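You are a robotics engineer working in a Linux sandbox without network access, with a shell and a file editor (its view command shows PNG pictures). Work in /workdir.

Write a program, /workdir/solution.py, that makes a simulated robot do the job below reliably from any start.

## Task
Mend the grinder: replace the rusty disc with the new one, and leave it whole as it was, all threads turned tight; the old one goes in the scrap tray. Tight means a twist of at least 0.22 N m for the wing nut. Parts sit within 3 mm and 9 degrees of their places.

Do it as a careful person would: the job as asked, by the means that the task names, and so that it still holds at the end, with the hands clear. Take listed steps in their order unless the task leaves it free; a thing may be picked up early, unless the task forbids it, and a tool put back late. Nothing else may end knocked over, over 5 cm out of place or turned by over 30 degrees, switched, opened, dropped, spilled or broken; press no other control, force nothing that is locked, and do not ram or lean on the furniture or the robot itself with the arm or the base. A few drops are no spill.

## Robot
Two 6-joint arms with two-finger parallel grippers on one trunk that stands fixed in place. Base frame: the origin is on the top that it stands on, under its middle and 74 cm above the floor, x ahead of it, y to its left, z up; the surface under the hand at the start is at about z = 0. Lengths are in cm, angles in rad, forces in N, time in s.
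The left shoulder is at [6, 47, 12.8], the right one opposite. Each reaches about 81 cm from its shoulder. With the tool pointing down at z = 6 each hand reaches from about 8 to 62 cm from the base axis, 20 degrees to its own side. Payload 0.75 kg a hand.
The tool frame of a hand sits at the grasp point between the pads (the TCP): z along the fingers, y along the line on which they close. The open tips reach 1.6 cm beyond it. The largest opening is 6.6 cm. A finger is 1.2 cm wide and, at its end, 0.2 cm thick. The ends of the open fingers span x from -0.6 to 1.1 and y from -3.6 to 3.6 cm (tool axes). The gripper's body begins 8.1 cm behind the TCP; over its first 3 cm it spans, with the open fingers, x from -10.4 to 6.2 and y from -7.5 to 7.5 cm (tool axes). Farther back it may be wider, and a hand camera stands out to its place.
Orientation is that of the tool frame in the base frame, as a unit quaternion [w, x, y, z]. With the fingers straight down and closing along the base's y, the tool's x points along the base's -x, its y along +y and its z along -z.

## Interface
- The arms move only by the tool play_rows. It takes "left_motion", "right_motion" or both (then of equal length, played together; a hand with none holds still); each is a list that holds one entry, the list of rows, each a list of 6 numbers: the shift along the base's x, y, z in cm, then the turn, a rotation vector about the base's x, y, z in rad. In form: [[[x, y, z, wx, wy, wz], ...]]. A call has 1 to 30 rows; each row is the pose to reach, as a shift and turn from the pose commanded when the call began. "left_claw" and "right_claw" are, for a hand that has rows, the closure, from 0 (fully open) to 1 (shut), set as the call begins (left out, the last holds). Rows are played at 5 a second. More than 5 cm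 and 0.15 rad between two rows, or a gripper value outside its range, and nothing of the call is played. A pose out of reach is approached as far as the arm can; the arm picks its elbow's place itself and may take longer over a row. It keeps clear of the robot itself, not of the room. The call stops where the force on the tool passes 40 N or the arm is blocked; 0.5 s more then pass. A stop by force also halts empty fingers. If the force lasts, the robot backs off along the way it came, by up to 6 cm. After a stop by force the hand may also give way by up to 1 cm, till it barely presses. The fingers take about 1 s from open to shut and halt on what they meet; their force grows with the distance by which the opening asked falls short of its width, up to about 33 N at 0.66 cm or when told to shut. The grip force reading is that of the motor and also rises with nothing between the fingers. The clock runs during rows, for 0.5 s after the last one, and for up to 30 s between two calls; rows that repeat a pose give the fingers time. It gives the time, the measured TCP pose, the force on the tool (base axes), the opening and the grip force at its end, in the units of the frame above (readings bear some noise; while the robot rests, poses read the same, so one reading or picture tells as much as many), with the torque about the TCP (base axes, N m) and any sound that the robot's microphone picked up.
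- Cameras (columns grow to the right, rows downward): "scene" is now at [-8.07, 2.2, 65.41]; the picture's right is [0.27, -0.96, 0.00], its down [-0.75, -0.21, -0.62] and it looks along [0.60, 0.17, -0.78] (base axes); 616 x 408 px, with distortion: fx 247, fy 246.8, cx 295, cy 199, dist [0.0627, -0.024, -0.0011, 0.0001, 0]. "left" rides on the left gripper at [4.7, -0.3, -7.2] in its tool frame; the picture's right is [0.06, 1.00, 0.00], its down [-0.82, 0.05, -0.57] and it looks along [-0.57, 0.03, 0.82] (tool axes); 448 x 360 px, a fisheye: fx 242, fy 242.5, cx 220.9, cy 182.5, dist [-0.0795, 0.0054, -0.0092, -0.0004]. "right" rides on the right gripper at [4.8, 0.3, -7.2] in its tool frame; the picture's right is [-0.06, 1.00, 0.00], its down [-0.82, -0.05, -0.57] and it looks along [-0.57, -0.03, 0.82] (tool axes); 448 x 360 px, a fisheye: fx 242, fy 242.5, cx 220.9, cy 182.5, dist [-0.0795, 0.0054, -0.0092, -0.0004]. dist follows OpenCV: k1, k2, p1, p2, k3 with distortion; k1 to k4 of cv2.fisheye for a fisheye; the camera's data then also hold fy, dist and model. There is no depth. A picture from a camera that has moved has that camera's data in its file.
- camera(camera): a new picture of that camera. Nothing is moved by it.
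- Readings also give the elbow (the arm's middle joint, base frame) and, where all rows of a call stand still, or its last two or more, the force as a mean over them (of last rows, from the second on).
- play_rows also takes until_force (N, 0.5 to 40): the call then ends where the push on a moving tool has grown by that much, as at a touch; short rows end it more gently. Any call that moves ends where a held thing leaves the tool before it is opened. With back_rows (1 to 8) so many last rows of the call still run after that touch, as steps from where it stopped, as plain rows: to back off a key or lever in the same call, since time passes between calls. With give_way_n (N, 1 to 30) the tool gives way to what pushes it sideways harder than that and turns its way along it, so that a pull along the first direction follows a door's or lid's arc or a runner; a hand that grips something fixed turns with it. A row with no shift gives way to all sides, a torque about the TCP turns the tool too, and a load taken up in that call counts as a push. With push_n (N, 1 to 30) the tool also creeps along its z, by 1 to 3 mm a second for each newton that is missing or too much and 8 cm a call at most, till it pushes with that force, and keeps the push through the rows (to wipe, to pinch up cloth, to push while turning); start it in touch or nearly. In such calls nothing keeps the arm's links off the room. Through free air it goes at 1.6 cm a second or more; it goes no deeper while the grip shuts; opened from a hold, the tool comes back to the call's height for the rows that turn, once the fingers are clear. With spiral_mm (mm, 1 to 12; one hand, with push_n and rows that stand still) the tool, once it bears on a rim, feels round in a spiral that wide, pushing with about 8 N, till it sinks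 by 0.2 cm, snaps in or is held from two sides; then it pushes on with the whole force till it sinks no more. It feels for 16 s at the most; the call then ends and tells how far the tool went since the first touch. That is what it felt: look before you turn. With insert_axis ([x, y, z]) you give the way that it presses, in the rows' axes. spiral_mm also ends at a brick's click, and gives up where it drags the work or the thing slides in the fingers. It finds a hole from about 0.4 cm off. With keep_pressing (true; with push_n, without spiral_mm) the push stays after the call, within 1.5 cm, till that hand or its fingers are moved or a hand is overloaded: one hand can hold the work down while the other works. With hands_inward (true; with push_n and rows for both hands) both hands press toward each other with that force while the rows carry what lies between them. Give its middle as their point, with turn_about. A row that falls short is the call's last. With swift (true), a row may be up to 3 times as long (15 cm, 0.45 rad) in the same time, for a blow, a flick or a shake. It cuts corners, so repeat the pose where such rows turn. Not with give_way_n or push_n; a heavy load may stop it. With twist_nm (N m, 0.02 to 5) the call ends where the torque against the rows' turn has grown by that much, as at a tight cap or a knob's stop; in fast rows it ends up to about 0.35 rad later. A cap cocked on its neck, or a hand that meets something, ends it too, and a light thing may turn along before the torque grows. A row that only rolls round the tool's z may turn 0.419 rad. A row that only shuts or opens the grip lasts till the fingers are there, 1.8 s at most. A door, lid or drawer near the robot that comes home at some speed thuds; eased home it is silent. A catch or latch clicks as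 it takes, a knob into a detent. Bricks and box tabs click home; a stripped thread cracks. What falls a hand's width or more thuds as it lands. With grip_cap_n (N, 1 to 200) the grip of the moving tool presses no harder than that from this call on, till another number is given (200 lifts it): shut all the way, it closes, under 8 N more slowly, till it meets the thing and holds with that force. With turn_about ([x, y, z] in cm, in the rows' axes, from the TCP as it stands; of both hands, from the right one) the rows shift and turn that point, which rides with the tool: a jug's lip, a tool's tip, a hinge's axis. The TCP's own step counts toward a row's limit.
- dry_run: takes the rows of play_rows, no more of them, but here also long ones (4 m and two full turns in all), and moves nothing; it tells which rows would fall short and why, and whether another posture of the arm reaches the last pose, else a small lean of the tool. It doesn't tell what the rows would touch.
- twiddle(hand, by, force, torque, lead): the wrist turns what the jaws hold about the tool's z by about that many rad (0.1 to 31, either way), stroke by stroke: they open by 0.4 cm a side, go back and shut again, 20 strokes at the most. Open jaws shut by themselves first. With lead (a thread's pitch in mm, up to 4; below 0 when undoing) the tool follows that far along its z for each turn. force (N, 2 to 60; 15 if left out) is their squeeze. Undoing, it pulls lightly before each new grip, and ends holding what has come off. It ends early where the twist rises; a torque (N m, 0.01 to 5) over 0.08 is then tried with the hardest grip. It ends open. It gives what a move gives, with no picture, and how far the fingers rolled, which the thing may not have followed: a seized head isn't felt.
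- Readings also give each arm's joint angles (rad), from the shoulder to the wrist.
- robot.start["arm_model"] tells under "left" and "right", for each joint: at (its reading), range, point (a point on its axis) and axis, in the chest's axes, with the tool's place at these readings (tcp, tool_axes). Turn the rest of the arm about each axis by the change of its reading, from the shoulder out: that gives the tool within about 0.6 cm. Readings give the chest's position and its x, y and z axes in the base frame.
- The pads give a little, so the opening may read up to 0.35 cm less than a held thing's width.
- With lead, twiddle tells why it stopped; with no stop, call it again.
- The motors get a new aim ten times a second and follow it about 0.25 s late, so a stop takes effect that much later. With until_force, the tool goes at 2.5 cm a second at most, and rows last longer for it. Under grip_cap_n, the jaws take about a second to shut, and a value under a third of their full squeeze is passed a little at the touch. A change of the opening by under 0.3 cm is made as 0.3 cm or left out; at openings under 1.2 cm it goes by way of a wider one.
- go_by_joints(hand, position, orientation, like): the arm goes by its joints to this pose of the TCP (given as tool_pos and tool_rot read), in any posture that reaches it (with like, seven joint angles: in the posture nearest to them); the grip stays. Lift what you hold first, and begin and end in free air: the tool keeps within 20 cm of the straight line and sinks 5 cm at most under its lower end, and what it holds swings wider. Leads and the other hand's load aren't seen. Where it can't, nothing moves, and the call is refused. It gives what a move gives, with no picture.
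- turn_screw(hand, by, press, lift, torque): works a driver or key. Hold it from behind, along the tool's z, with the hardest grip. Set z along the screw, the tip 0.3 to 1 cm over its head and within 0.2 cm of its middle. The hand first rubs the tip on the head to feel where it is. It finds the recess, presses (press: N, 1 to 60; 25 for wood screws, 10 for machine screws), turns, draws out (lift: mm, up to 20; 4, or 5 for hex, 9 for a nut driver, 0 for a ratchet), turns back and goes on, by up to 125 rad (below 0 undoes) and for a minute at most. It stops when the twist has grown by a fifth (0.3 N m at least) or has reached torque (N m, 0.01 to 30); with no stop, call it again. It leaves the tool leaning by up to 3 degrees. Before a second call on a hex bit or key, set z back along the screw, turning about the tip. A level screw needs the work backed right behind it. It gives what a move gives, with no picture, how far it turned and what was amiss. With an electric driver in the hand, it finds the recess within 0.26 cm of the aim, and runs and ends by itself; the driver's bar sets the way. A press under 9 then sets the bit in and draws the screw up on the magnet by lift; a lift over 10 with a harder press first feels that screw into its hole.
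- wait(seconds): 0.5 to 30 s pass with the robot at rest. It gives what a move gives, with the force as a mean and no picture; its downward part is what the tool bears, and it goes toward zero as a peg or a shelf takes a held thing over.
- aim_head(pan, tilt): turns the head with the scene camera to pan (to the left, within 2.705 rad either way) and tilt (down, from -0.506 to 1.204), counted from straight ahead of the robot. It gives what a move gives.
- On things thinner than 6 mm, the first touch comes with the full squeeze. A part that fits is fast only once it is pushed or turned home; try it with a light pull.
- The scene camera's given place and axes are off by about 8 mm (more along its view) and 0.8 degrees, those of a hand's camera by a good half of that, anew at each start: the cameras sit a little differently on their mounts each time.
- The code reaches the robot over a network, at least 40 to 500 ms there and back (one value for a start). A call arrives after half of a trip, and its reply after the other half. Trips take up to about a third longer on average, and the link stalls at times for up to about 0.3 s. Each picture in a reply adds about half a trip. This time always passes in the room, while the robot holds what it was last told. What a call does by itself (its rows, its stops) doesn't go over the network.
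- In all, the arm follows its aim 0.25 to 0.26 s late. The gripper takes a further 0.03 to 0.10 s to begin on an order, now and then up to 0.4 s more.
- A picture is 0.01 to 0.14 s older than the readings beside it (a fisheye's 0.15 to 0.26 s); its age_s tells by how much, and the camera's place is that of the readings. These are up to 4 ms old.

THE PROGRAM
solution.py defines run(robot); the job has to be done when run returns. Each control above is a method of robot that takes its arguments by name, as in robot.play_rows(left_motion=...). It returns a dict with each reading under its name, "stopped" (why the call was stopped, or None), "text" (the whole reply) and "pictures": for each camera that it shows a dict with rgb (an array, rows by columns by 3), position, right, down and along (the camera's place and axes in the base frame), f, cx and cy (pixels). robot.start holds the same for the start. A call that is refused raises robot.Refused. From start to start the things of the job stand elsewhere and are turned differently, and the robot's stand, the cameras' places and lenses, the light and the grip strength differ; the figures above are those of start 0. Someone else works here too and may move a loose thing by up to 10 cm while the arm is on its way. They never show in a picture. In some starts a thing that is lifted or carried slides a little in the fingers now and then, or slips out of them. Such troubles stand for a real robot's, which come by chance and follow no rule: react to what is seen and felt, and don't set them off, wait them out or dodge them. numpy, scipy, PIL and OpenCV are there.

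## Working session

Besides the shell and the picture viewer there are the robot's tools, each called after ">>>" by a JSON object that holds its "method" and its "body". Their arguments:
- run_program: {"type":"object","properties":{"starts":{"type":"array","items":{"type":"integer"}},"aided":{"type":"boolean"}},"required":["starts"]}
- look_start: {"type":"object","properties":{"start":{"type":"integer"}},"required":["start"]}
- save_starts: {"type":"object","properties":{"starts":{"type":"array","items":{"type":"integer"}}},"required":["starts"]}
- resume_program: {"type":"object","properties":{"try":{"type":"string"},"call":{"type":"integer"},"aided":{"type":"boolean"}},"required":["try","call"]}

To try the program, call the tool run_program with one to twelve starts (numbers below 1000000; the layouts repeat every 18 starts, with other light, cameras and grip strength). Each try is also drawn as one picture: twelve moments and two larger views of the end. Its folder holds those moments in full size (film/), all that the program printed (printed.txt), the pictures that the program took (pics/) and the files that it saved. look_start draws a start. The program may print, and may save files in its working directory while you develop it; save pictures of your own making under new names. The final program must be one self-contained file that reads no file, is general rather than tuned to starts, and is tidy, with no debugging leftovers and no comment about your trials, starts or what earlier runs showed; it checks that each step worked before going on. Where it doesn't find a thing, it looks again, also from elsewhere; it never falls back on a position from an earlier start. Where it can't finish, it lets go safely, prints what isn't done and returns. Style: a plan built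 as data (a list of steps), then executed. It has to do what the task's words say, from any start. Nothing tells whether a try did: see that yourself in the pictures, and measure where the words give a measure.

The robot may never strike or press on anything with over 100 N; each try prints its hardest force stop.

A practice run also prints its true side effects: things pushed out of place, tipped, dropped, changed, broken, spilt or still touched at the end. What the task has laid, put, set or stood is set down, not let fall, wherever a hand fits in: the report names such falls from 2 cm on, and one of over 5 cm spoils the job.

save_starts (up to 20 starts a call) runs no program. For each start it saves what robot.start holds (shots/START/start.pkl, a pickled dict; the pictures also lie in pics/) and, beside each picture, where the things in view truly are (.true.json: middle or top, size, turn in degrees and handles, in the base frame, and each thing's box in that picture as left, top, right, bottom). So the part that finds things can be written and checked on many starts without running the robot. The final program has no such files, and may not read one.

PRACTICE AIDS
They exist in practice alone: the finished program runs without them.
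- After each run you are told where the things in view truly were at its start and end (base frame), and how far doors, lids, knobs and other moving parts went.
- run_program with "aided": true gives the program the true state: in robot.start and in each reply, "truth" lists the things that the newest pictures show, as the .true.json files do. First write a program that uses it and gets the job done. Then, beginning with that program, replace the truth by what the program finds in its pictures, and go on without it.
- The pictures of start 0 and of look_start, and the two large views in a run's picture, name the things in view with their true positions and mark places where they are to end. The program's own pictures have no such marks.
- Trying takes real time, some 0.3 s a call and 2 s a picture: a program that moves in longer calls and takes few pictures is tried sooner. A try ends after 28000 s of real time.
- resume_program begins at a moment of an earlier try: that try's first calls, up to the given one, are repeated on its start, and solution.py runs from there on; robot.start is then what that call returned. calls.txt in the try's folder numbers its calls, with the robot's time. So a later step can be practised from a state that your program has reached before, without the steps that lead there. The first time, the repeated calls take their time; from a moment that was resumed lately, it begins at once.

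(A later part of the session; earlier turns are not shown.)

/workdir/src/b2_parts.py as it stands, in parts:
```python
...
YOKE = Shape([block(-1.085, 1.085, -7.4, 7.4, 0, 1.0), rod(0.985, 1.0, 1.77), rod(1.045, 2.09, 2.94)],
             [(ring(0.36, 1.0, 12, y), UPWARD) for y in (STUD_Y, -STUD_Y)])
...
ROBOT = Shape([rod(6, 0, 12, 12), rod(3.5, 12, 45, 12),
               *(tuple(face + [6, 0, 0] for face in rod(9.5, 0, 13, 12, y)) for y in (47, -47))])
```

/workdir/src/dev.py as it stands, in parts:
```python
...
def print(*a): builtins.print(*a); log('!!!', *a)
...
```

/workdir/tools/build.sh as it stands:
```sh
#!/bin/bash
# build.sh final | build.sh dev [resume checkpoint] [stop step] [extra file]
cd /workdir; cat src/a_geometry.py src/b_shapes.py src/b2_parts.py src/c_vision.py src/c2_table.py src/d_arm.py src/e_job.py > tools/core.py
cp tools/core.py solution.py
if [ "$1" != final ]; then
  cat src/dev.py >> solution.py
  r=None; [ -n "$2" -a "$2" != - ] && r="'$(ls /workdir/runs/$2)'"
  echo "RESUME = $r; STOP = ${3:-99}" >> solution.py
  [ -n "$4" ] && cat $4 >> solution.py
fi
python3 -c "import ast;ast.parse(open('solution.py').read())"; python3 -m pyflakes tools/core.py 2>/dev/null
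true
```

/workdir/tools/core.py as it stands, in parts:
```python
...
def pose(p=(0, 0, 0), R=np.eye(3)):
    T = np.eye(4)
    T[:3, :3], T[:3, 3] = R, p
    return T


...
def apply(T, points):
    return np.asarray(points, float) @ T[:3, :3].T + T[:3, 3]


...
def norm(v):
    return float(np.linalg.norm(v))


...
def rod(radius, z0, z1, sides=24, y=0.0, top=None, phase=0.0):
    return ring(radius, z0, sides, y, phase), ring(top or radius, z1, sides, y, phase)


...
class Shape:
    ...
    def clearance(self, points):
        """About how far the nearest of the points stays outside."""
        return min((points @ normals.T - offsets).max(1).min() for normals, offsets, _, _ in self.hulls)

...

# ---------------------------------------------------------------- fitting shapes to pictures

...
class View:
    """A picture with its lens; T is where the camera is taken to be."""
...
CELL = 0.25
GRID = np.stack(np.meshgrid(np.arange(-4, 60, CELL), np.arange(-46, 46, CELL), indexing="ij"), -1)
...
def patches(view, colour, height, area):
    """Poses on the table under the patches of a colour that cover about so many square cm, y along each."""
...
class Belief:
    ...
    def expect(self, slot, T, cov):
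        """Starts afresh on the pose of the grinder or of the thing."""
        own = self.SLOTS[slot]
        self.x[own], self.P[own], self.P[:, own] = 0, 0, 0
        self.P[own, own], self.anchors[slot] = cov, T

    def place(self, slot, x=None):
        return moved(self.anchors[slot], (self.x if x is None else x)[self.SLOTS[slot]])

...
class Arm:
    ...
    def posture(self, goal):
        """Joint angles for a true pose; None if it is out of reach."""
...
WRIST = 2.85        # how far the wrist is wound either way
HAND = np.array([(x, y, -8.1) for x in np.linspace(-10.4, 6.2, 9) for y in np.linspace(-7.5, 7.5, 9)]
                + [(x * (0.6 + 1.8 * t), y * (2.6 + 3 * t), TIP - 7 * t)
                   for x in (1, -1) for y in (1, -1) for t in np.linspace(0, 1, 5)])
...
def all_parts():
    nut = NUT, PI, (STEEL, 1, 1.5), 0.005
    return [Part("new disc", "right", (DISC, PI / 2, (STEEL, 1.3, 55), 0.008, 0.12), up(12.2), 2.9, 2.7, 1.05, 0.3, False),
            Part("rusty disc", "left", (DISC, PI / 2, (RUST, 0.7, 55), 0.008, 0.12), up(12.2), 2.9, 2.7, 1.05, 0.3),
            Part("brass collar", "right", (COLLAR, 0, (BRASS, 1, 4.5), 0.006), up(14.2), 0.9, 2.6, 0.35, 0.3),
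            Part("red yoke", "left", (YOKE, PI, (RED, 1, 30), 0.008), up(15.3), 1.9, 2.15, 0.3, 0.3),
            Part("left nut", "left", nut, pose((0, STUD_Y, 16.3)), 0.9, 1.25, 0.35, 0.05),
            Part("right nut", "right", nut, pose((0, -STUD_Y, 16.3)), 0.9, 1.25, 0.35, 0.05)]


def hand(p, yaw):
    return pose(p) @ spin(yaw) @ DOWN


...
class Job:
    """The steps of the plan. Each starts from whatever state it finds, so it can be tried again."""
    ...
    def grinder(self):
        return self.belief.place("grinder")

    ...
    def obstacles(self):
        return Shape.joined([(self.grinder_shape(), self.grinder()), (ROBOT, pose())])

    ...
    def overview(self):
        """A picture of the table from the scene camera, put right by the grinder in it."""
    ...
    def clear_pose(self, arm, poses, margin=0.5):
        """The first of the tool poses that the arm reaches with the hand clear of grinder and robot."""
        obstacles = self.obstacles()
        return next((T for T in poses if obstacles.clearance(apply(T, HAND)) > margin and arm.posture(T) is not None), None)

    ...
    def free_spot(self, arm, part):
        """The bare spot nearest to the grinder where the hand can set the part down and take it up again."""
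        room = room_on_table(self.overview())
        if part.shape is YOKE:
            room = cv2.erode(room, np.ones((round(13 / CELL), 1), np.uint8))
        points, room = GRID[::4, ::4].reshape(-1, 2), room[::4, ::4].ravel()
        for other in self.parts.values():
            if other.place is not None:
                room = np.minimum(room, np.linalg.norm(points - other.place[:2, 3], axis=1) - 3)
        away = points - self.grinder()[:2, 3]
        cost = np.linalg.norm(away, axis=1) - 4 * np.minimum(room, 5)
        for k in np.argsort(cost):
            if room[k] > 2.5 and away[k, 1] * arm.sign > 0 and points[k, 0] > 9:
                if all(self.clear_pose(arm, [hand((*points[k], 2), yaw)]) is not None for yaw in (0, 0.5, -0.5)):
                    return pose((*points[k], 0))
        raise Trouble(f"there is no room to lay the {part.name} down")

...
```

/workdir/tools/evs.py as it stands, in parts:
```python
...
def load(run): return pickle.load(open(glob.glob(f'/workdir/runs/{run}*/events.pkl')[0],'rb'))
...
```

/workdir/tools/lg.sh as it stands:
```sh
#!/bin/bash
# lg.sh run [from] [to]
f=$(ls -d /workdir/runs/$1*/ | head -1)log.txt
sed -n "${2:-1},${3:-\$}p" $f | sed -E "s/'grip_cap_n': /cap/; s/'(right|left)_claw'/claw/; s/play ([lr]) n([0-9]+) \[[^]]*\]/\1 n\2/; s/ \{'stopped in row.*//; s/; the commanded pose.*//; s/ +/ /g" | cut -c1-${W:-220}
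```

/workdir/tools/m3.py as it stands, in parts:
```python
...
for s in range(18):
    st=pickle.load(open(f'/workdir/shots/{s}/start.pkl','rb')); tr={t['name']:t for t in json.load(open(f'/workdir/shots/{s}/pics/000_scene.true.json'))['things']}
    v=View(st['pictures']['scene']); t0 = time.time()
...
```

```bash
cd /workdir && python3 - <<'EOF'
p='src/e_job.py'; s=open(p).read()
s=s.replace("[(x, y, -8.1) for x in np.linspace(-10.4, 6.2, 9) for y in np.linspace(-7.5, 7.5, 9)]","[(x, y, z) for x in np.linspace(-10.4, 6.2, 9) for y in np.linspace(-7.5, 7.5, 9) for z in (-8.1, -11, -14)]")
s=s.replace('''        if part.shape is YOKE:
            room = cv2.erode(room, np.ones((round(13 / CELL), 1), np.uint8))
        points, room = GRID[::4, ::4].reshape(-1, 2), room[::4, ::4].ravel()
        for other in self.parts.values():
            if other.place is not None:
                room = np.minimum(room, np.linalg.norm(points - other.place[:2, 3], axis=1) - 3)
''','''        for other in self.parts.values():
            if other.place is not None:
                room = np.minimum(room, np.linalg.norm(GRID - other.place[:2, 3], axis=2) - 2)
        if part.shape is YOKE:
            room = cv2.erode(room, np.ones((round(13 / CELL), 1), np.uint8))
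        points, room = GRID[::4, ::4].reshape(-1, 2), room[::4, ::4].ravel()
''')
s=s.replace('''                if all(self.clear_pose(arm, [hand((*points[k], 2), yaw)]) is not None for yaw in (0, 0.5, -0.5)):
''','''                poses = [hand((*points[k], 2), yaw) for yaw in (0, 0.5, -0.5)]
                if all(obstacles.clearance(apply(T, HAND)) > 1 and arm.posture(T) is not None for T in poses):
''').replace('''        away = points - self.grinder()[:2, 3]
''','''        away, obstacles = points - self.grinder()[:2, 3], self.obstacles()
''')
open(p,'w').write(s)
p='src/b2_parts.py'; s=open(p).read()
s=s.replace("rod(9.5, 0, 13, 12, y)","rod(11, 0, 22, 12, y)")
open(p,'w').write(s)
EOF
tools/build.sh dev; cat > tools/m4.py <<'EOF'
from core import *
import pickle,time
class R:
    start=pickle.load(open('/workdir/shots/0/start.pkl','rb'))
j=Job(R); j.belief.expect('grinder',pose((22.8,1,0)),np.eye(6))
j.scene=lambda: View(R.start['pictures']['scene'])
for s in range(18):
    R.start=pickle.load(open(f'/workdir/shots/{s}/start.pkl','rb')); t=time.time(); out=[]
    for p in j.parts.values(): p.place=None
    for n in ('right nut','left nut','red yoke','brass collar'):
        p=j.parts[n]; p.place=j.free_spot(j.arms[p.side],p); out.append(p.place[:2,3].astype(int).tolist())
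    v=j.overview(); print(s,out,[T[:2,3].round(1).tolist() for T in patches(v,*j.parts['new disc'].patch)], round(time.time()-t,1))
EOF
cd tools; python3 m4.py
```

```text
0 [[31, -15], [13, 17], [45, 9], [40, -9]] [[23.5, -28.6]] 2.4
1 [[30, -15], [13, 17], [14, 24], [13, -15]] [[21.0, -21.5]] 2.7
2 [[14, -17], [27, 18], [13, 17], [41, -8]] [[28.1, -20.7]] 2.5
3 [[14, -16], [29, 17], [13, 17], [35, -15]] [[19.0, -29.8]] 2.5
4 [[27, -17], [10, 15], [47, 10], [14, -16]] [[35.5, -21.1]] 2.3
5 [[33, -15], [29, 17], [13, 17], [13, -16]] [[22.6, -28.1]] 2.4
6 [[13, -15], [10, 16], [49, 11], [42, -8]] [[21.1, -28.3]] 2.4
7 [[13, -15], [12, 18], [47, 11], [41, -8]] [[32.6, -31.7]] 2.3
8 [[23, -17], [31, 17], [11, 17], [14, -16]] [[29.5, -32.3]] 2.3
9 [[20, -18], [29, 17], [13, 17], [13, -17]] [[34.5, -28.9]] 2.3
10 [[13, -15], [13, 17], [47, 11], [20, -18]] [[31.4, -28.4]] 2.4
11 [[32, -14], [11, 17], [49, 10], [22, -17]] [[30.8, -32.3]] 2.5
12 [[29, -15], [13, 17], [29, 17], [22, -17]] [[34.6, -30.9]] 2.5
13 [[41, -9], [32, 16], [13, 17], [11, -20]] [[19.7, -19.7]] 2.5
14 [[14, -16], [29, 17], [13, 17], [41, -9]] [[23.2, -18.7]] 2.4
15 [[13, -15], [14, 18], [32, 16], [40, -9]] [[28.1, -18.8]] 2.3
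16 [[29, -15], [12, 17], [48, 11], [22, -17]] [[24.6, -32.3]] 2.3
17 [[41, -9], [29, 17], [13, 17], [19, -20]] [[34.1, -18.9]] 2.4
```

>>> {"method": "run_program", "body": {"starts": [0], "aided": true}}

```text
start 0: the program crashed; ended at 0 s after 0 calls; force stops 0; side effects: none; picture: runs/019_start0/film.png
truly, at the start (base frame, cm): new disc middle [23.4, -28.4, 1.9], turned 97.0 degrees; brass collar middle [22.8, 1.0, 14.7], turned -90.0 degrees; red yoke middle [22.8, 1.0, 16.8], turned -90.0 degrees; wing nut middle [22.8, 7.2, 17.3], turned -90.0 degrees; wing nut middle [22.8, -5.2, 17.3], turned -90.0 degrees; rusty disc middle [22.8, 1.0, 13.2], turned -90.0 degrees; mill scrap top [28.2, 25.4, 0.4], turned -57.0 degrees; masa grinder middle [20.0, 1.0, 8.6], turned -90.0 degrees; spares board middle [28.9, -25.1, 0.5], turned -88.0 degrees; scrap tray middle [28.2, 25.4, 1.1], turned -57.0 degrees
truly, at the end (base frame, cm): new disc middle [23.4, -28.4, 1.9], turned 97.0 degrees; brass collar middle [22.8, 1.0, 14.7], turned -90.0 degrees; red yoke middle [22.8, 1.0, 16.8], turned -90.0 degrees; wing nut middle [22.8, 7.2, 17.3], turned -90.0 degrees; wing nut middle [22.8, -5.2, 17.3], turned -90.0 degrees; rusty disc middle [22.8, 1.0, 13.2], turned -90.0 degrees; mill scrap top [28.2, 25.4, 0.4], turned -57.0 degrees; masa grinder middle [20.0, 1.0, 8.6], turned -90.0 degrees; spares board middle [28.9, -25.1, 0.5], turned -88.0 degrees; scrap tray middle [28.2, 25.4, 1.1], turned -57.0 degrees
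Traceback (most recent call last):
  File "solution.py", line 1371, in run
    log('>>>', *step)
    ~~~^^^^^^^^^^^^^^
  File "solution.py", line 1280, in log
    def log(*a): print(*a, file=_LOG, flush=True)
                 ~~~~~^^^^^^^^^^^^^^^^^^^^^^^^^^^
TypeError: print() got an unexpected keyword argument 'file'

During handling of the above exception, another exception occurred:

Traceback (most recent call last):
  File "solution.py", line 1378, in run
    log('cpu', _time.process_time() - t)
    ~~~^^^^^^^^^^^^^^^^^^^^^^^^^^^^^^^^^
  File "solution.py", line 1280, in log
    def log(*a): print(*a, file=_LOG, flush=True)
                 ~~~~~^^^^^^^^^^^^^^^^^^^^^^^^^^^
TypeError: print() got an unexpected keyword argument 'file'
```

```bash
cd /workdir && sed -i 's/^def log(\*a): print(\*a, file=_LOG, flush=True)/import builtins\ndef log(*a): builtins.print(*a, file=_LOG, flush=True)/' src/dev.py && tools/build.sh dev
```

```text
(no output)
```

>>> {"method": "run_program", "body": {"starts": [0], "aided": true}}

```text
start 0: the program ran to its end; ended at 665 s after 325 calls; force stops 0; side effects: mill plate is still touched; picture: runs/020_start0/film.png
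truly, at the start (base frame, cm): new disc middle [23.4, -28.4, 1.9], turned 97.0 degrees; brass collar middle [22.8, 1.0, 14.7], turned -90.0 degrees; red yoke middle [22.8, 1.0, 16.8], turned -90.0 degrees; wing nut middle [22.8, 7.2, 17.3], turned -90.0 degrees; wing nut middle [22.8, -5.2, 17.3], turned -90.0 degrees; rusty disc middle [22.8, 1.0, 13.2], turned -90.0 degrees; mill scrap top [28.2, 25.4, 0.4], turned -57.0 degrees; masa grinder middle [20.0, 1.0, 8.6], turned -90.0 degrees; spares board middle [28.9, -25.1, 0.5], turned -88.0 degrees; scrap tray middle [28.2, 25.4, 1.1], turned -57.0 degrees
truly, at the end (base frame, cm): new disc middle [22.8, 1.0, 16.0], turned 180.0 degrees; brass collar middle [30.9, -14.0, 0.5], turned 158.0 degrees; red yoke middle [10.2, 22.3, 1.5], turned 0.0 degrees; wing nut middle [13.2, 17.3, 1.0], turned -21.0 degrees; wing nut middle [14.2, -15.9, 1.0], turned -22.0 degrees; rusty disc middle [28.9, 25.4, 1.4], turned 1.0 degrees; mill scrap top [28.2, 25.4, 0.4], turned -57.0 degrees; masa grinder middle [20.0, 1.0, 8.6], turned -90.0 degrees; scrap tray middle [28.2, 25.4, 1.1], turned -57.0 degrees; spares board middle [28.9, -25.1, 0.5], turned -88.0 degrees; masa grinder leaflet middle [56.8, 38.2, 13.3], turned -83.0 degrees
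fit new disc: the new disc does not go down on to its seat
fit new disc: the new disc does not go down on to its seat
fit new disc: the new disc does not go down on to its seat
fit new disc: the new disc does not go down on to its seat
fit new disc: the new disc does not go down on to its seat
FAILED fit new disc
```

```bash
cd /workdir; W=215 tools/lg.sh 020 | sed -n '/>>> fit new disc/,$p' | head -120
```

```text
>>> fit new disc
> pick_up new disc
> find new disc
#244 camera scene
 fit joined score 0.65 n 462 strain 2.4 step [0.18 -0.31 -1.13 -0.44 -0.26 0.55] sd [0.09 0.05 0.15 0.28 0.30 0.24] [22.88 0.43 -1.19] lean 0.5 hd 0
> travel 
#245 t526 l n12 -> [29.03 25.47 23.18] lean 0.2 hd 0 F [-0.40 0.20 0.70] Tz 0.01 op 4.51 gf 0.0 
#246 t529 l n9 -> [21.70 28.13 25.99] lean 0.6 hd -0 F [-2.40 1.90 -3.40] Tz -0.02 op 4.51 gf 0.0 
> travel 
#247 t531 r n7 -> [23.41 -28.69 22.77] lean 0.4 hd -0 F [0.70 0.00 -1.50] Tz -0.01 op 4.42 gf 0.1 
#248 t534 r n11 -> [23.47 -28.64 8.05] lean 0.2 hd -0 F [0.90 0.70 -1.10] Tz -0.04 op 4.42 gf 0.2 
#249 camera right
 best DISC score 0.64 n 611 strain 3.4 step [0.29 0.04 0.71 -0.80 0.97 50.80] sd [0.01 0.01 0.02 0.24 0.29 0.13] [23.54 -28.50 0.71] lean 1.2 hd 97
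 fit DISC score 0.65 n 609 strain 0.9 step [-0.01 -0.00 0.70 -0.30 0.87 -0.35] sd [0.01 0.01 0.02 0.24 0.28 0.13] [23.54 -28.50 0.70] lean 0.9 hd 97
#250 t536 r n1 {cap200, claw: 0.32} -> [23.43 -28.68 8.00] lean 0.2 hd -0 F [0.39 0.53 -0.91] Tz -0.05 op 4.42 gf 0.0 
> travel 
#251 t538 r n7 -> [23.85 -28.36 6.23] lean 0.9 hd 6 F [0.40 1.10 -0.90] Tz -0.03 op 4.42 gf 0.1 
#252 camera right
 fit DISC score 0.61 n 672 strain 0.5 step [-0.01 0.03 0.03 0.19 -0.25 -0.05] sd [0.00 0.01 0.01 0.18 0.23 0.10] [23.46 -28.55 0.67] lean 0.6 hd 97
#253 t541 r n7 -> [23.81 -28.46 4.51] lean 1.1 hd 6 F [2.60 1.20 0.10] Tz 0.03 op 4.42 gf 0.1 
#254 camera right
 fit DISC score 0.56 n 750 strain 2.6 step [0.02 0.00 0.03 -0.15 -0.41 0.34] sd [0.00 0.01 0.01 0.14 0.17 0.09] [23.49 -28.51 0.69] lean 0.4 hd 97
#255 t544 r n6 -> [23.80 -28.46 3.28] lean 0.4 hd 7 F [2.30 2.50 -1.50] Tz 0.05 op 4.42 gf 0.2 
> take new disc 
#256 t545 r n1 {cap30, claw: 1.0} -> [23.84 -28.41 3.33] lean 0.4 hd 7 F [1.39 1.25 -0.64] Tz 0.0 op 2.72 gf 32.6 
#257 t549 r n12 {'until_force': 18} -> [23.61 -28.63 6.27] lean 0.2 hd 7 F [-0.10 0.20 -3.00] Tz -0.01 op 2.72 gf 33.0 
< take None [([23.1, -28.6, 4.8], 98.0, 0)] [([20.0, 1.0, 8.6], -90.0, 0)]
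> bring_over new disc 
> travel 
#258 t552 r n12 -> [23.20 -28.99 22.86] lean 0.1 hd 8 F [-1.60 -1.40 -4.50] Tz 0.02 op 2.72 gf 32.6 
#259 t556 r n17 -> [22.83 1.20 22.24] lean 0.2 hd 90 F [1.10 4.20 0.20] Tz -0.03 op 2.72 gf 32.7 
#260 t558 r n7 -> [22.80 1.24 17.85] lean 0.9 hd 90 F [1.60 3.10 -2.40] Tz 0.0 op 2.72 gf 32.2 
#261 camera right
 fit DISC score 0.63 n 684 strain 0.2 step [0.02 -0.03 0.01 -0.08 -0.44 0.91] sd [0.00 0.00 0.01 0.14 0.17 0.11] [22.73 0.90 15.24] lean 1.1 hd -180
 fit joined score 0.60 n 472 strain 0.4 step [0.08 0.08 -0.03 -0.08 0.04 0.25] sd [0.01 0.02 0.01 0.15 0.06 0.06] [22.78 0.82 -0.10] lean 0.1 hd -0
#262 t561 r n5 -> [22.92 1.21 18.32] lean 0.3 hd 89 F [2.30 7.00 -1.30] Tz 0.0 op 2.72 gf 32.8 
#263 camera right
 fit DISC score 0.65 n 683 strain 0.0 step [-0.00 -0.00 0.01 0.13 -0.06 0.00] sd [0.00 0.00 0.01 0.14 0.16 0.11] [22.87 0.91 15.64] lean 0.1 hd 179
 fit joined score 0.60 n 458 strain 0.1 step [-0.00 -0.00 0.00 -0.06 0.00 -0.02] sd [0.01 0.02 0.01 0.15 0.06 0.06] [22.78 0.82 -0.07] lean 0.1 hd -0
#264 t563 r n5 -> [22.75 1.10 17.94] lean 0.4 hd 89 F [-0.20 -0.30 -3.90] Tz 0.04 op 2.72 gf 32.5 
#265 t565 r n5 -> [22.75 1.09 17.99] lean 0.0 hd 89 F [0.00 1.50 -1.40] Tz 0.0 op 2.72 gf 32.9 
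#266 t567 r n5 -> [22.85 1.21 18.08] lean 0.6 hd 89 F [2.10 6.40 -0.10] Tz 0.05 op 2.72 gf 33.0 
#267 t569 r n5 -> [22.77 1.02 17.91] lean 0.2 hd 89 F [-2.40 -4.30 -5.30] Tz 0.0 op 2.72 gf 32.9 
#268 t570 r n5 -> [22.78 1.11 17.97] lean 0.3 hd 89 F [1.70 2.10 -2.60] Tz 0.02 op 2.72 gf 33.0 
#269 t572 r n5 -> [22.76 1.12 17.99] lean 0.3 hd 89 F [-1.00 -2.60 -4.20] Tz -0.02 op 2.72 gf 32.7 
#270 t574 r n5 -> [22.76 1.19 17.95] lean 0.5 hd 89 F [-1.70 -1.70 -4.60] Tz 0.0 op 2.72 gf 32.9 
#271 t576 r n5 -> [22.82 1.11 18.19] lean 0.5 hd 89 F [-1.70 -5.40 -4.90] Tz -0.03 op 2.72 gf 32.9 
#272 t578 r n5 -> [22.78 1.22 17.72] lean 0.4 hd 89 F [1.30 3.60 -1.60] Tz 0.01 op 2.72 gf 32.9 
#273 t579 r n22 {'until_force': 6} -> [22.79 1.18 16.37] lean 0.2 hd 89 F [2.80 6.40 -0.30] Tz 0.0 op 2.72 gf 32.8 stopped in row 5 (right hand): the force on the tool changed by as much as was asked
< bring_over 1.6122814153059783 [([22.8, 1.0, 14.9], 180.0, 0)] [([20.0, 1.0, 8.6], -90.0, 0)]
!!! fit new disc: the new disc does not go down on to its seat
> recover 
#274 t580 r n1 {cap30, claw: 1.0} -> [22.84 1.18 15.83] lean 0.3 hd 89 F [2.56 7.53 -0.62] Tz -0.01 op 2.72 gf 33.8 
#275 t583 r n11 -> [22.75 0.85 19.86] lean 0.4 hd 89 F [-0.70 -4.20 -4.60] Tz -0.01 op 2.72 gf 33.1 
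> bring_over new disc 
> travel 
#276 t585 r n5 -> [22.77 0.97 18.80] lean 0.2 hd 89 F [-0.30 1.10 -2.00] Tz 0.0 op 2.72 gf 33.1 
#277 camera right
 fit DISC score 0.64 n 683 strain 0.0 step [0.00 0.00 -0.00 0.03 -0.00 0.13] sd [0.00 0.00 0.01 0.14 0.16 0.11] [22.72 0.64 16.16] lean 0.5 hd -180
 fit joined score 0.60 n 460 strain 0.3 step [0.01 -0.01 0.00 0.10 -0.02 -0.02] sd [0.01 0.02 0.01 0.11 0.06 0.06] [22.79 0.81 -0.07] lean 0.1 hd -0
#278 t588 r n6 -> [22.82 1.13 18.02] lean 0.1 hd 89 F [2.50 6.10 -1.40] Tz 0.02 op 2.72 gf 32.5 
#279 t590 r n5 -> [22.80 1.12 17.98] lean 0.0 hd 89 F [1.90 6.40 0.00] Tz -0.02 op 2.72 gf 32.9 
#280 t592 r n5 -> [22.77 0.98 18.15] lean 0.5 hd 89 F [-0.90 -4.70 -5.10] Tz 0.0 op 2.72 gf 33.5 
#281 t593 r n5 -> [22.81 1.12 18.36] lean 0.3 hd 89 F [-0.60 -1.50 -3.90] Tz 0.02 op 2.72 gf 32.9 
#282 camera right
 fit DISC score 0.65 n 685 strain 0.0 step [-0.00 -0.00 -0.00 -0.01 0.02 0.08] sd [0.00 0.00 0.01 0.14 0.16 0.11] [22.78 0.82 15.73] lean 0.1 hd 180
 fit joined score 0.60 n 460 strain 0.1 step [-0.01 0.02 -0.00 0.03 0.01 -0.01] sd [0.01 0.02 0.01 0.12 0.06 0.06] [22.78 0.81 -0.07] lean 0.1 hd -0
#283 t596 r n5 -> [22.79 1.01 17.75] lean 0.5 hd 89 F [-2.20 -5.40 -5.00] Tz -0.04 op 2.72 gf 32.9 
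#284 t598 r n5 -> [22.78 1.11 17.77] lean 0.3 hd 89 F [-2.20 -4.60 -5.20] Tz 0.01 op 2.72 gf 32.7 
#285 t599 r n5 -> [22.89 1.26 18.15] lean 0.5 hd 89 F [2.10 5.20 -0.30] Tz 0.0 op 2.72 gf 32.7 
#286 t601 r n5 -> [22.83 1.14 17.88] lean 0.1 hd 89 F [1.70 3.90 -2.40] Tz 0.03 op 2.72 gf 33.0 
#287 t603 r n23 {'until_force': 6} -> [22.83 1.21 17.18] lean 0.0 hd 89 F [2.90 6.70 -0.70] Tz 0.0 op 2.72 gf 32.8 stopped in row 3 (right hand): the force on the tool changed by as much as was asked
< bring_over 2.4312322181208392 [([22.8, 1.0, 15.7], 179.0, 0)] [([20.0, 1.0, 8.6], -90.0, 0)]
!!! fit new disc: the new disc does not go down on to its seat
> recover 
#288 t604 r n1 {cap30, claw: 1.0} -> [22.88 1.21 16.68] lean 0.0 hd 89 F [2.97 7.91 -0.15] Tz 0.0 op 2.72 gf 32.9 
#289 t606 r n11 -> [22.78 0.91 20.52] lean 0.7 hd 89 F [-1.40 -5.30 -4.90] Tz -0.06 op 2.72 gf 32.6 
> bring_over new disc 
> travel 
#290 t608 r n6 -> [22.76 0.85 18.67] lean 0.4 hd 89 F [-2.60 -5.40 -5.00] Tz -0.01 op 2.72 gf 33.3 
#291 camera right
 fit DISC score 0.66 n 684 strain 0.0 step [0.00 0.00 -0.00 -0.00 -0.02 0.03] sd [0.00 0.00 0.01 0.14 0.16 0.11] [22.69 0.55 16.02] lean 0.6 hd 180
 fit joined score 0.60 n 474 strain 0.3 step [0.00 0.02 -0.01 0.07 -0.02 0.04] sd [0.01 0.02 0.01 0.10 0.06 0.06] [22.79 0.82 -0.09] lean 0.1 hd -0
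#292 t611 r n6 -> [22.81 1.09 18.17] lean 0.1 hd 89 F [-1.10 -3.00 -3.10] Tz -0.03 op 2.72 gf 32.9 
#293 camera right
 fit DISC score 0.65 n 681 strain 0.0 step [-0.00 -0.00 -0.00 -0.02 0.03 -0.07] sd [0.00 0.00 0.01 0.14 0.16 0.11] [22.78 0.79 15.54] lean 0.2 hd 180
 fit joined score 0.61 n 469 strain 0.2 step [0.00 0.01 0.02 0.00 0.01 -0.03] sd [0.01 0.02 0.01 0.11 0.06 0.06] [22.78 0.81 -0.06] lean 0.1 hd -0
#294 t614 r n5 -> [22.85 1.15 17.91] lean 0.2 hd 89 F [0.20 0.60 -3.00] Tz 0.02 op 2.72 gf 33.3 
#295 t615 r n23 {'until_force': 6} -> [22.82 1.21 17.16] lean 0.1 hd 89 F [2.70 5.80 0.20] Tz -0.03 op 2.72 gf 33.4 stopped in row 3 (right hand): the force on the tool changed by as much as was asked
< bring_over 2.4108213173869153 [([22.8, 1.0, 15.7], 179.0, 0)] [([20.0, 1.0, 8.6], -90.0, 0)]
!!! fit new disc: the new disc does not go down on to its seat
> recover 
#296 t616 r n1 {cap30, claw: 1.0} -> [22.85 1.22 16.60] lean 0.1 hd 89 F [2.44 7.50 -0.36] Tz 0.01 op 2.72 gf 32.5 
#297 t619 r n11 -> [22.71 0.85 20.34] lean 0.1 hd 89 F [-2.40 -3.80 -5.50] Tz 0.0 op 2.72 gf 33.2 
> bring_over new disc 
> travel 
#298 t621 r n6 -> [22.82 1.01 18.52] lean 0.3 hd 89 F [2.40 7.10 0.50] Tz 0.03 op 2.72 gf 33.0 
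#299 camera right
 fit DISC score 0.65 n 685 strain 0.0 step [0.00 -0.00 0.00 0.04 -0.01 -0.08] sd [0.00 0.00 0.01 0.13 0.16 0.11] [22.78 0.70 15.86] lean 0.5 hd 180
 fit joined score 0.59 n 463 strain 0.1 step [0.01 0.01 -0.00 0.04 0.00 -0.01] sd [0.01 0.02 0.01 0.11 0.06 0.06] [22.79 0.82 -0.08] lean 0.1 hd -0
#300 t624 r n5 -> [22.79 1.07 17.99] lean 0.2 hd 89 F [0.40 1.50 -2.00] Tz 0.01 op 2.72 gf 32.8 
#301 t626 r n5 -> [22.79 1.03 18.01] lean 0.4 hd 89 F [0.60 1.70 -2.70] Tz -0.05 op 2.72 gf 33.2 
#302 t627 r n5 -> [22.80 1.14 18.14] lean 0.1 hd 89 F [1.20 2.00 -2.20] Tz -0.03 op 2.72 gf 32.8 
#303 camera right
 fit DISC score 0.65 n 682 strain 0.0 step [-0.00 0.00 -0.00 -0.04 0.04 0.04] sd [0.00 0.00 0.01 0.14 0.16 0.11] [22.78 0.86 15.51] lean 0.2 hd 180
 fit joined score 0.60 n 465 strain 0.3 step [-0.00 0.02 0.01 0.00 0.01 0.01] sd [0.01 0.02 0.01 0.11 0.06 0.06] [22.79 0.83 -0.07] lean 0.1 hd -0
#304 t630 r n5 -> [22.79 1.09 17.98] lean 0.1 hd 89 F [0.00 -0.60 -3.00] Tz 0.0 op 2.72 gf 32.8 
#305 t632 r n5 -> [22.77 1.01 17.82] lean 0.4 hd 89 F [-1.10 -1.80 -4.60] Tz 0.01 op 2.72 gf 32.8 
#306 t633 r n5 -> [22.81 1.05 17.87] lean 0.2 hd 89 F [-2.20 -5.20 -5.60] Tz 0.0 op 2.72 gf 33.0 
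#307 t635 r n5 -> [22.87 1.26 17.87] lean 0.5 hd 89 F [1.60 2.50 -2.00] Tz 0.01 op 2.72 gf 33.1 
#308 t637 r n5 -> [22.81 1.10 17.89] lean 0.2 hd 89 F [-0.10 -1.70 -3.60] Tz 0.0 op 2.72 gf 33.0 
#309 t638 r n23 {'until_force': 6} -> [22.83 1.16 17.20] lean 0.2 hd 89 F [2.30 6.70 0.00] Tz 0.01 op 2.72 gf 33.1 stopped in row 3 (right hand): the force on the tool changed by as much as was asked
< bring_over 2.4546597457762114 [([22.8, 1.0, 15.8], 180.0, 1)] [([20.0, 1.0, 8.6], -90.0, 0)]
!!! fit new disc: the new disc does not go down on to its seat
> recover 
#310 t639 r n1 {cap30, claw: 1.0} -> [22.82 1.18 16.65] lean 0.2 hd 89 F [2.96 7.79 -0.54] Tz 0.0 op 2.72 gf 32.7 
#311 t642 r n11 -> [22.71 0.84 20.33] lean 0.5 hd 89 F [1.00 1.20 -3.10] Tz -0.02 op 2.72 gf 33.2 
> bring_over new disc 
> travel 
#312 t644 r n6 -> [22.74 0.83 18.42] lean 1.0 hd 89 F [-0.10 -0.90 -3.40] Tz 0.04 op 2.72 gf 33.4 
```

```bash
cd /workdir && ls runs/020_start0 | head -30; sed -n '273,275p' runs/020_start0/calls.txt | cut -c1-1500; grep -E "^#(273|287) " runs/020_start0/log.txt; grep -h "stopped in row" runs/0*/log.txt | sed -E 's/.*(stopped in row.*)/\1/' | sed -E 's/[0-9.]+/N/g' | sort | uniq -c | sort -rn | cut -c1-600 | head; W=200 tools/lg.sh 020 | grep -A3 "until_force': 5"
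```

```text
calls.txt
cp_002.pkl
cp_004.pkl
cp_011.pkl
cp_019.pkl
cp_091.pkl
cp_167.pkl
cp_191.pkl
cp_214.pkl
cp_243.pkl
events.pkl
film
film.png
log.txt
pics
printed.txt
solution.py
273 579.4 s play_rows
274 580.4 s play_rows
275 583.4 s play_rows
#273 t579 play r n22 [0.09 0.20 -3.57 -0.01 0.00 -0.01] {'until_force': 6} -> [22.79 1.18 16.37] lean 0.2 hd 89 F [2.80 6.40 -0.30] Tz 0.0 op 2.72 gf 32.8 stopped in row 5 (right hand): the force on the tool changed by as much as was asked; the commanded pose now lies on the row's line, as far along as the tool got 
#287 t603 play r n23 [0.09 0.28 -3.62 0.00 -0.00 -0.01] {'until_force': 6} -> [22.83 1.21 17.18] lean 0.0 hd 89 F [2.90 6.70 -0.70] Tz 0.0 op 2.72 gf 32.8 stopped in row 3 (right hand): the force on the tool changed by as much as was asked; the commanded pose now lies on the row's line, as far along as the tool got 
     10 stopped in row N (right hand): the force on the tool changed by as much as was asked; the commanded pose now lies on the row's line, as far along as the tool got 
      9 stopped in row N (left hand): the force on the tool changed by as much as was asked; the commanded pose now lies on the row's line, as far along as the tool got 
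      4 stopped in row N (right hand)': "the force on the tool changed by as much as was asked; the commanded pose now lies on the row's line, as far along as the tool got"}
      3 stopped in row N (right hand)': 'the held thing left the tool; the commanded pose is now the measured one'}
      3 stopped in row N (left hand): the held thing left the tool; the commanded pose is now the measured one 
      1 stopped in row N (right hand): the force on the tool passed its limit at N N (the readings are from after the stop); the commanded pose is now the measured one 
      1 stopped in row N (right hand)': 'the force on the tool passed its limit at N N (the readings are from after the stop); the commanded pose is now the measured one'}
#87 t193 r n14 {'until_force': 5} -> [13.99 -15.92 1.92] lean 0.3 hd 0 F [0.50 0.40 3.30] Tz 0.03 op 1.22 gf 33.5 stopped in row 8 (right hand): the force on the tool changed by as much as was asked
> let_go right nut
#88 t195 r n5 -> [13.99 -15.91 1.92] lean 0.3 hd 0 F [-0.06 -0.99 1.23] Tz 0.03 op 1.22 gf 32.8 
#89 t197 r n1 {cap200, claw: 0.24} -> [13.99 -15.92 1.93] lean 0.3 hd 1 F [-0.37 -1.52 0.50] Tz 0.02 op 4.99 gf 0.0 
--
#163 t358 l n13 {'until_force': 5} -> [12.95 16.96 1.81] lean 0.5 hd -0 F [0.00 -0.10 4.30] Tz -0.06 op 1.22 gf 32.6 stopped in row 8 (left hand): the force on the tool changed by as much as was asked
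> let_go left nut
#164 t360 l n5 -> [12.95 16.95 1.82] lean 0.5 hd -0 F [-0.39 0.34 0.48] Tz -0.03 op 1.22 gf 32.6 
#165 t361 l n1 {cap200, claw: 0.24} -> [12.93 17.04 1.84] lean 0.6 hd -0 F [-0.91 2.28 0.03] Tz -0.01 op 4.99 gf 0.1 
--
#187 t408 l n14 {'until_force': 5} -> [10.30 21.93 1.87] lean 0.3 hd 0 F [-0.20 -0.10 -0.60] Tz -0.02 op 2.14 gf 33.3 stopped in row 8 (left hand): the force on the tool changed by as much as was aske
> let_go red yoke
#188 t410 l n5 -> [10.30 21.95 1.86] lean 0.2 hd -0 F [-0.45 -2.01 -0.49] Tz -0.03 op 2.14 gf 33.3 
#189 t411 l n1 {cap200, claw: 0.4} -> [10.30 21.96 1.87] lean 0.2 hd 0 F [0.13 -0.73 -0.68] Tz -0.02 op 3.94 gf 0.0 
--
#210 t456 r n15 {'until_force': 5} -> [31.47 -13.91 1.90] lean 0.5 hd -0 F [0.60 -0.10 0.10] Tz -0.02 op 2.4 gf 33.5 stopped in row 10 (right hand): the force on the tool changed by as much as was ask
> let_go brass collar
#211 t458 r n5 -> [31.33 -14.12 1.94] lean 1.1 hd -0 F [-1.52 -1.91 0.64] Tz -0.05 op 2.4 gf 33.2 
#212 t460 r n1 {cap200, claw: 0.33} -> [31.31 -14.09 1.94] lean 1.0 hd -0 F [-1.77 -2.10 0.46] Tz 0.02 op 4.42 gf 0.1 
--
#239 t516 l n16 {'until_force': 5} -> [29.32 25.12 3.00] lean 0.4 hd 0 F [2.00 -0.40 0.10] Tz 0.0 op 2.72 gf 32.5 stopped in row 12 (left hand): the force on the tool changed by as much as was asked
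> let_go rusty disc
#240 t518 l n5 -> [29.26 25.18 3.10] lean 0.6 hd 0 F [-2.52 2.03 -2.95] Tz -0.02 op 2.72 gf 32.8 
#241 t519 l n1 {cap200, claw: 0.32} -> [29.28 25.16 3.12] lean 0.5 hd 0 F [-1.73 1.29 -0.72] Tz -0.01 op 4.51 gf 0.0 
```

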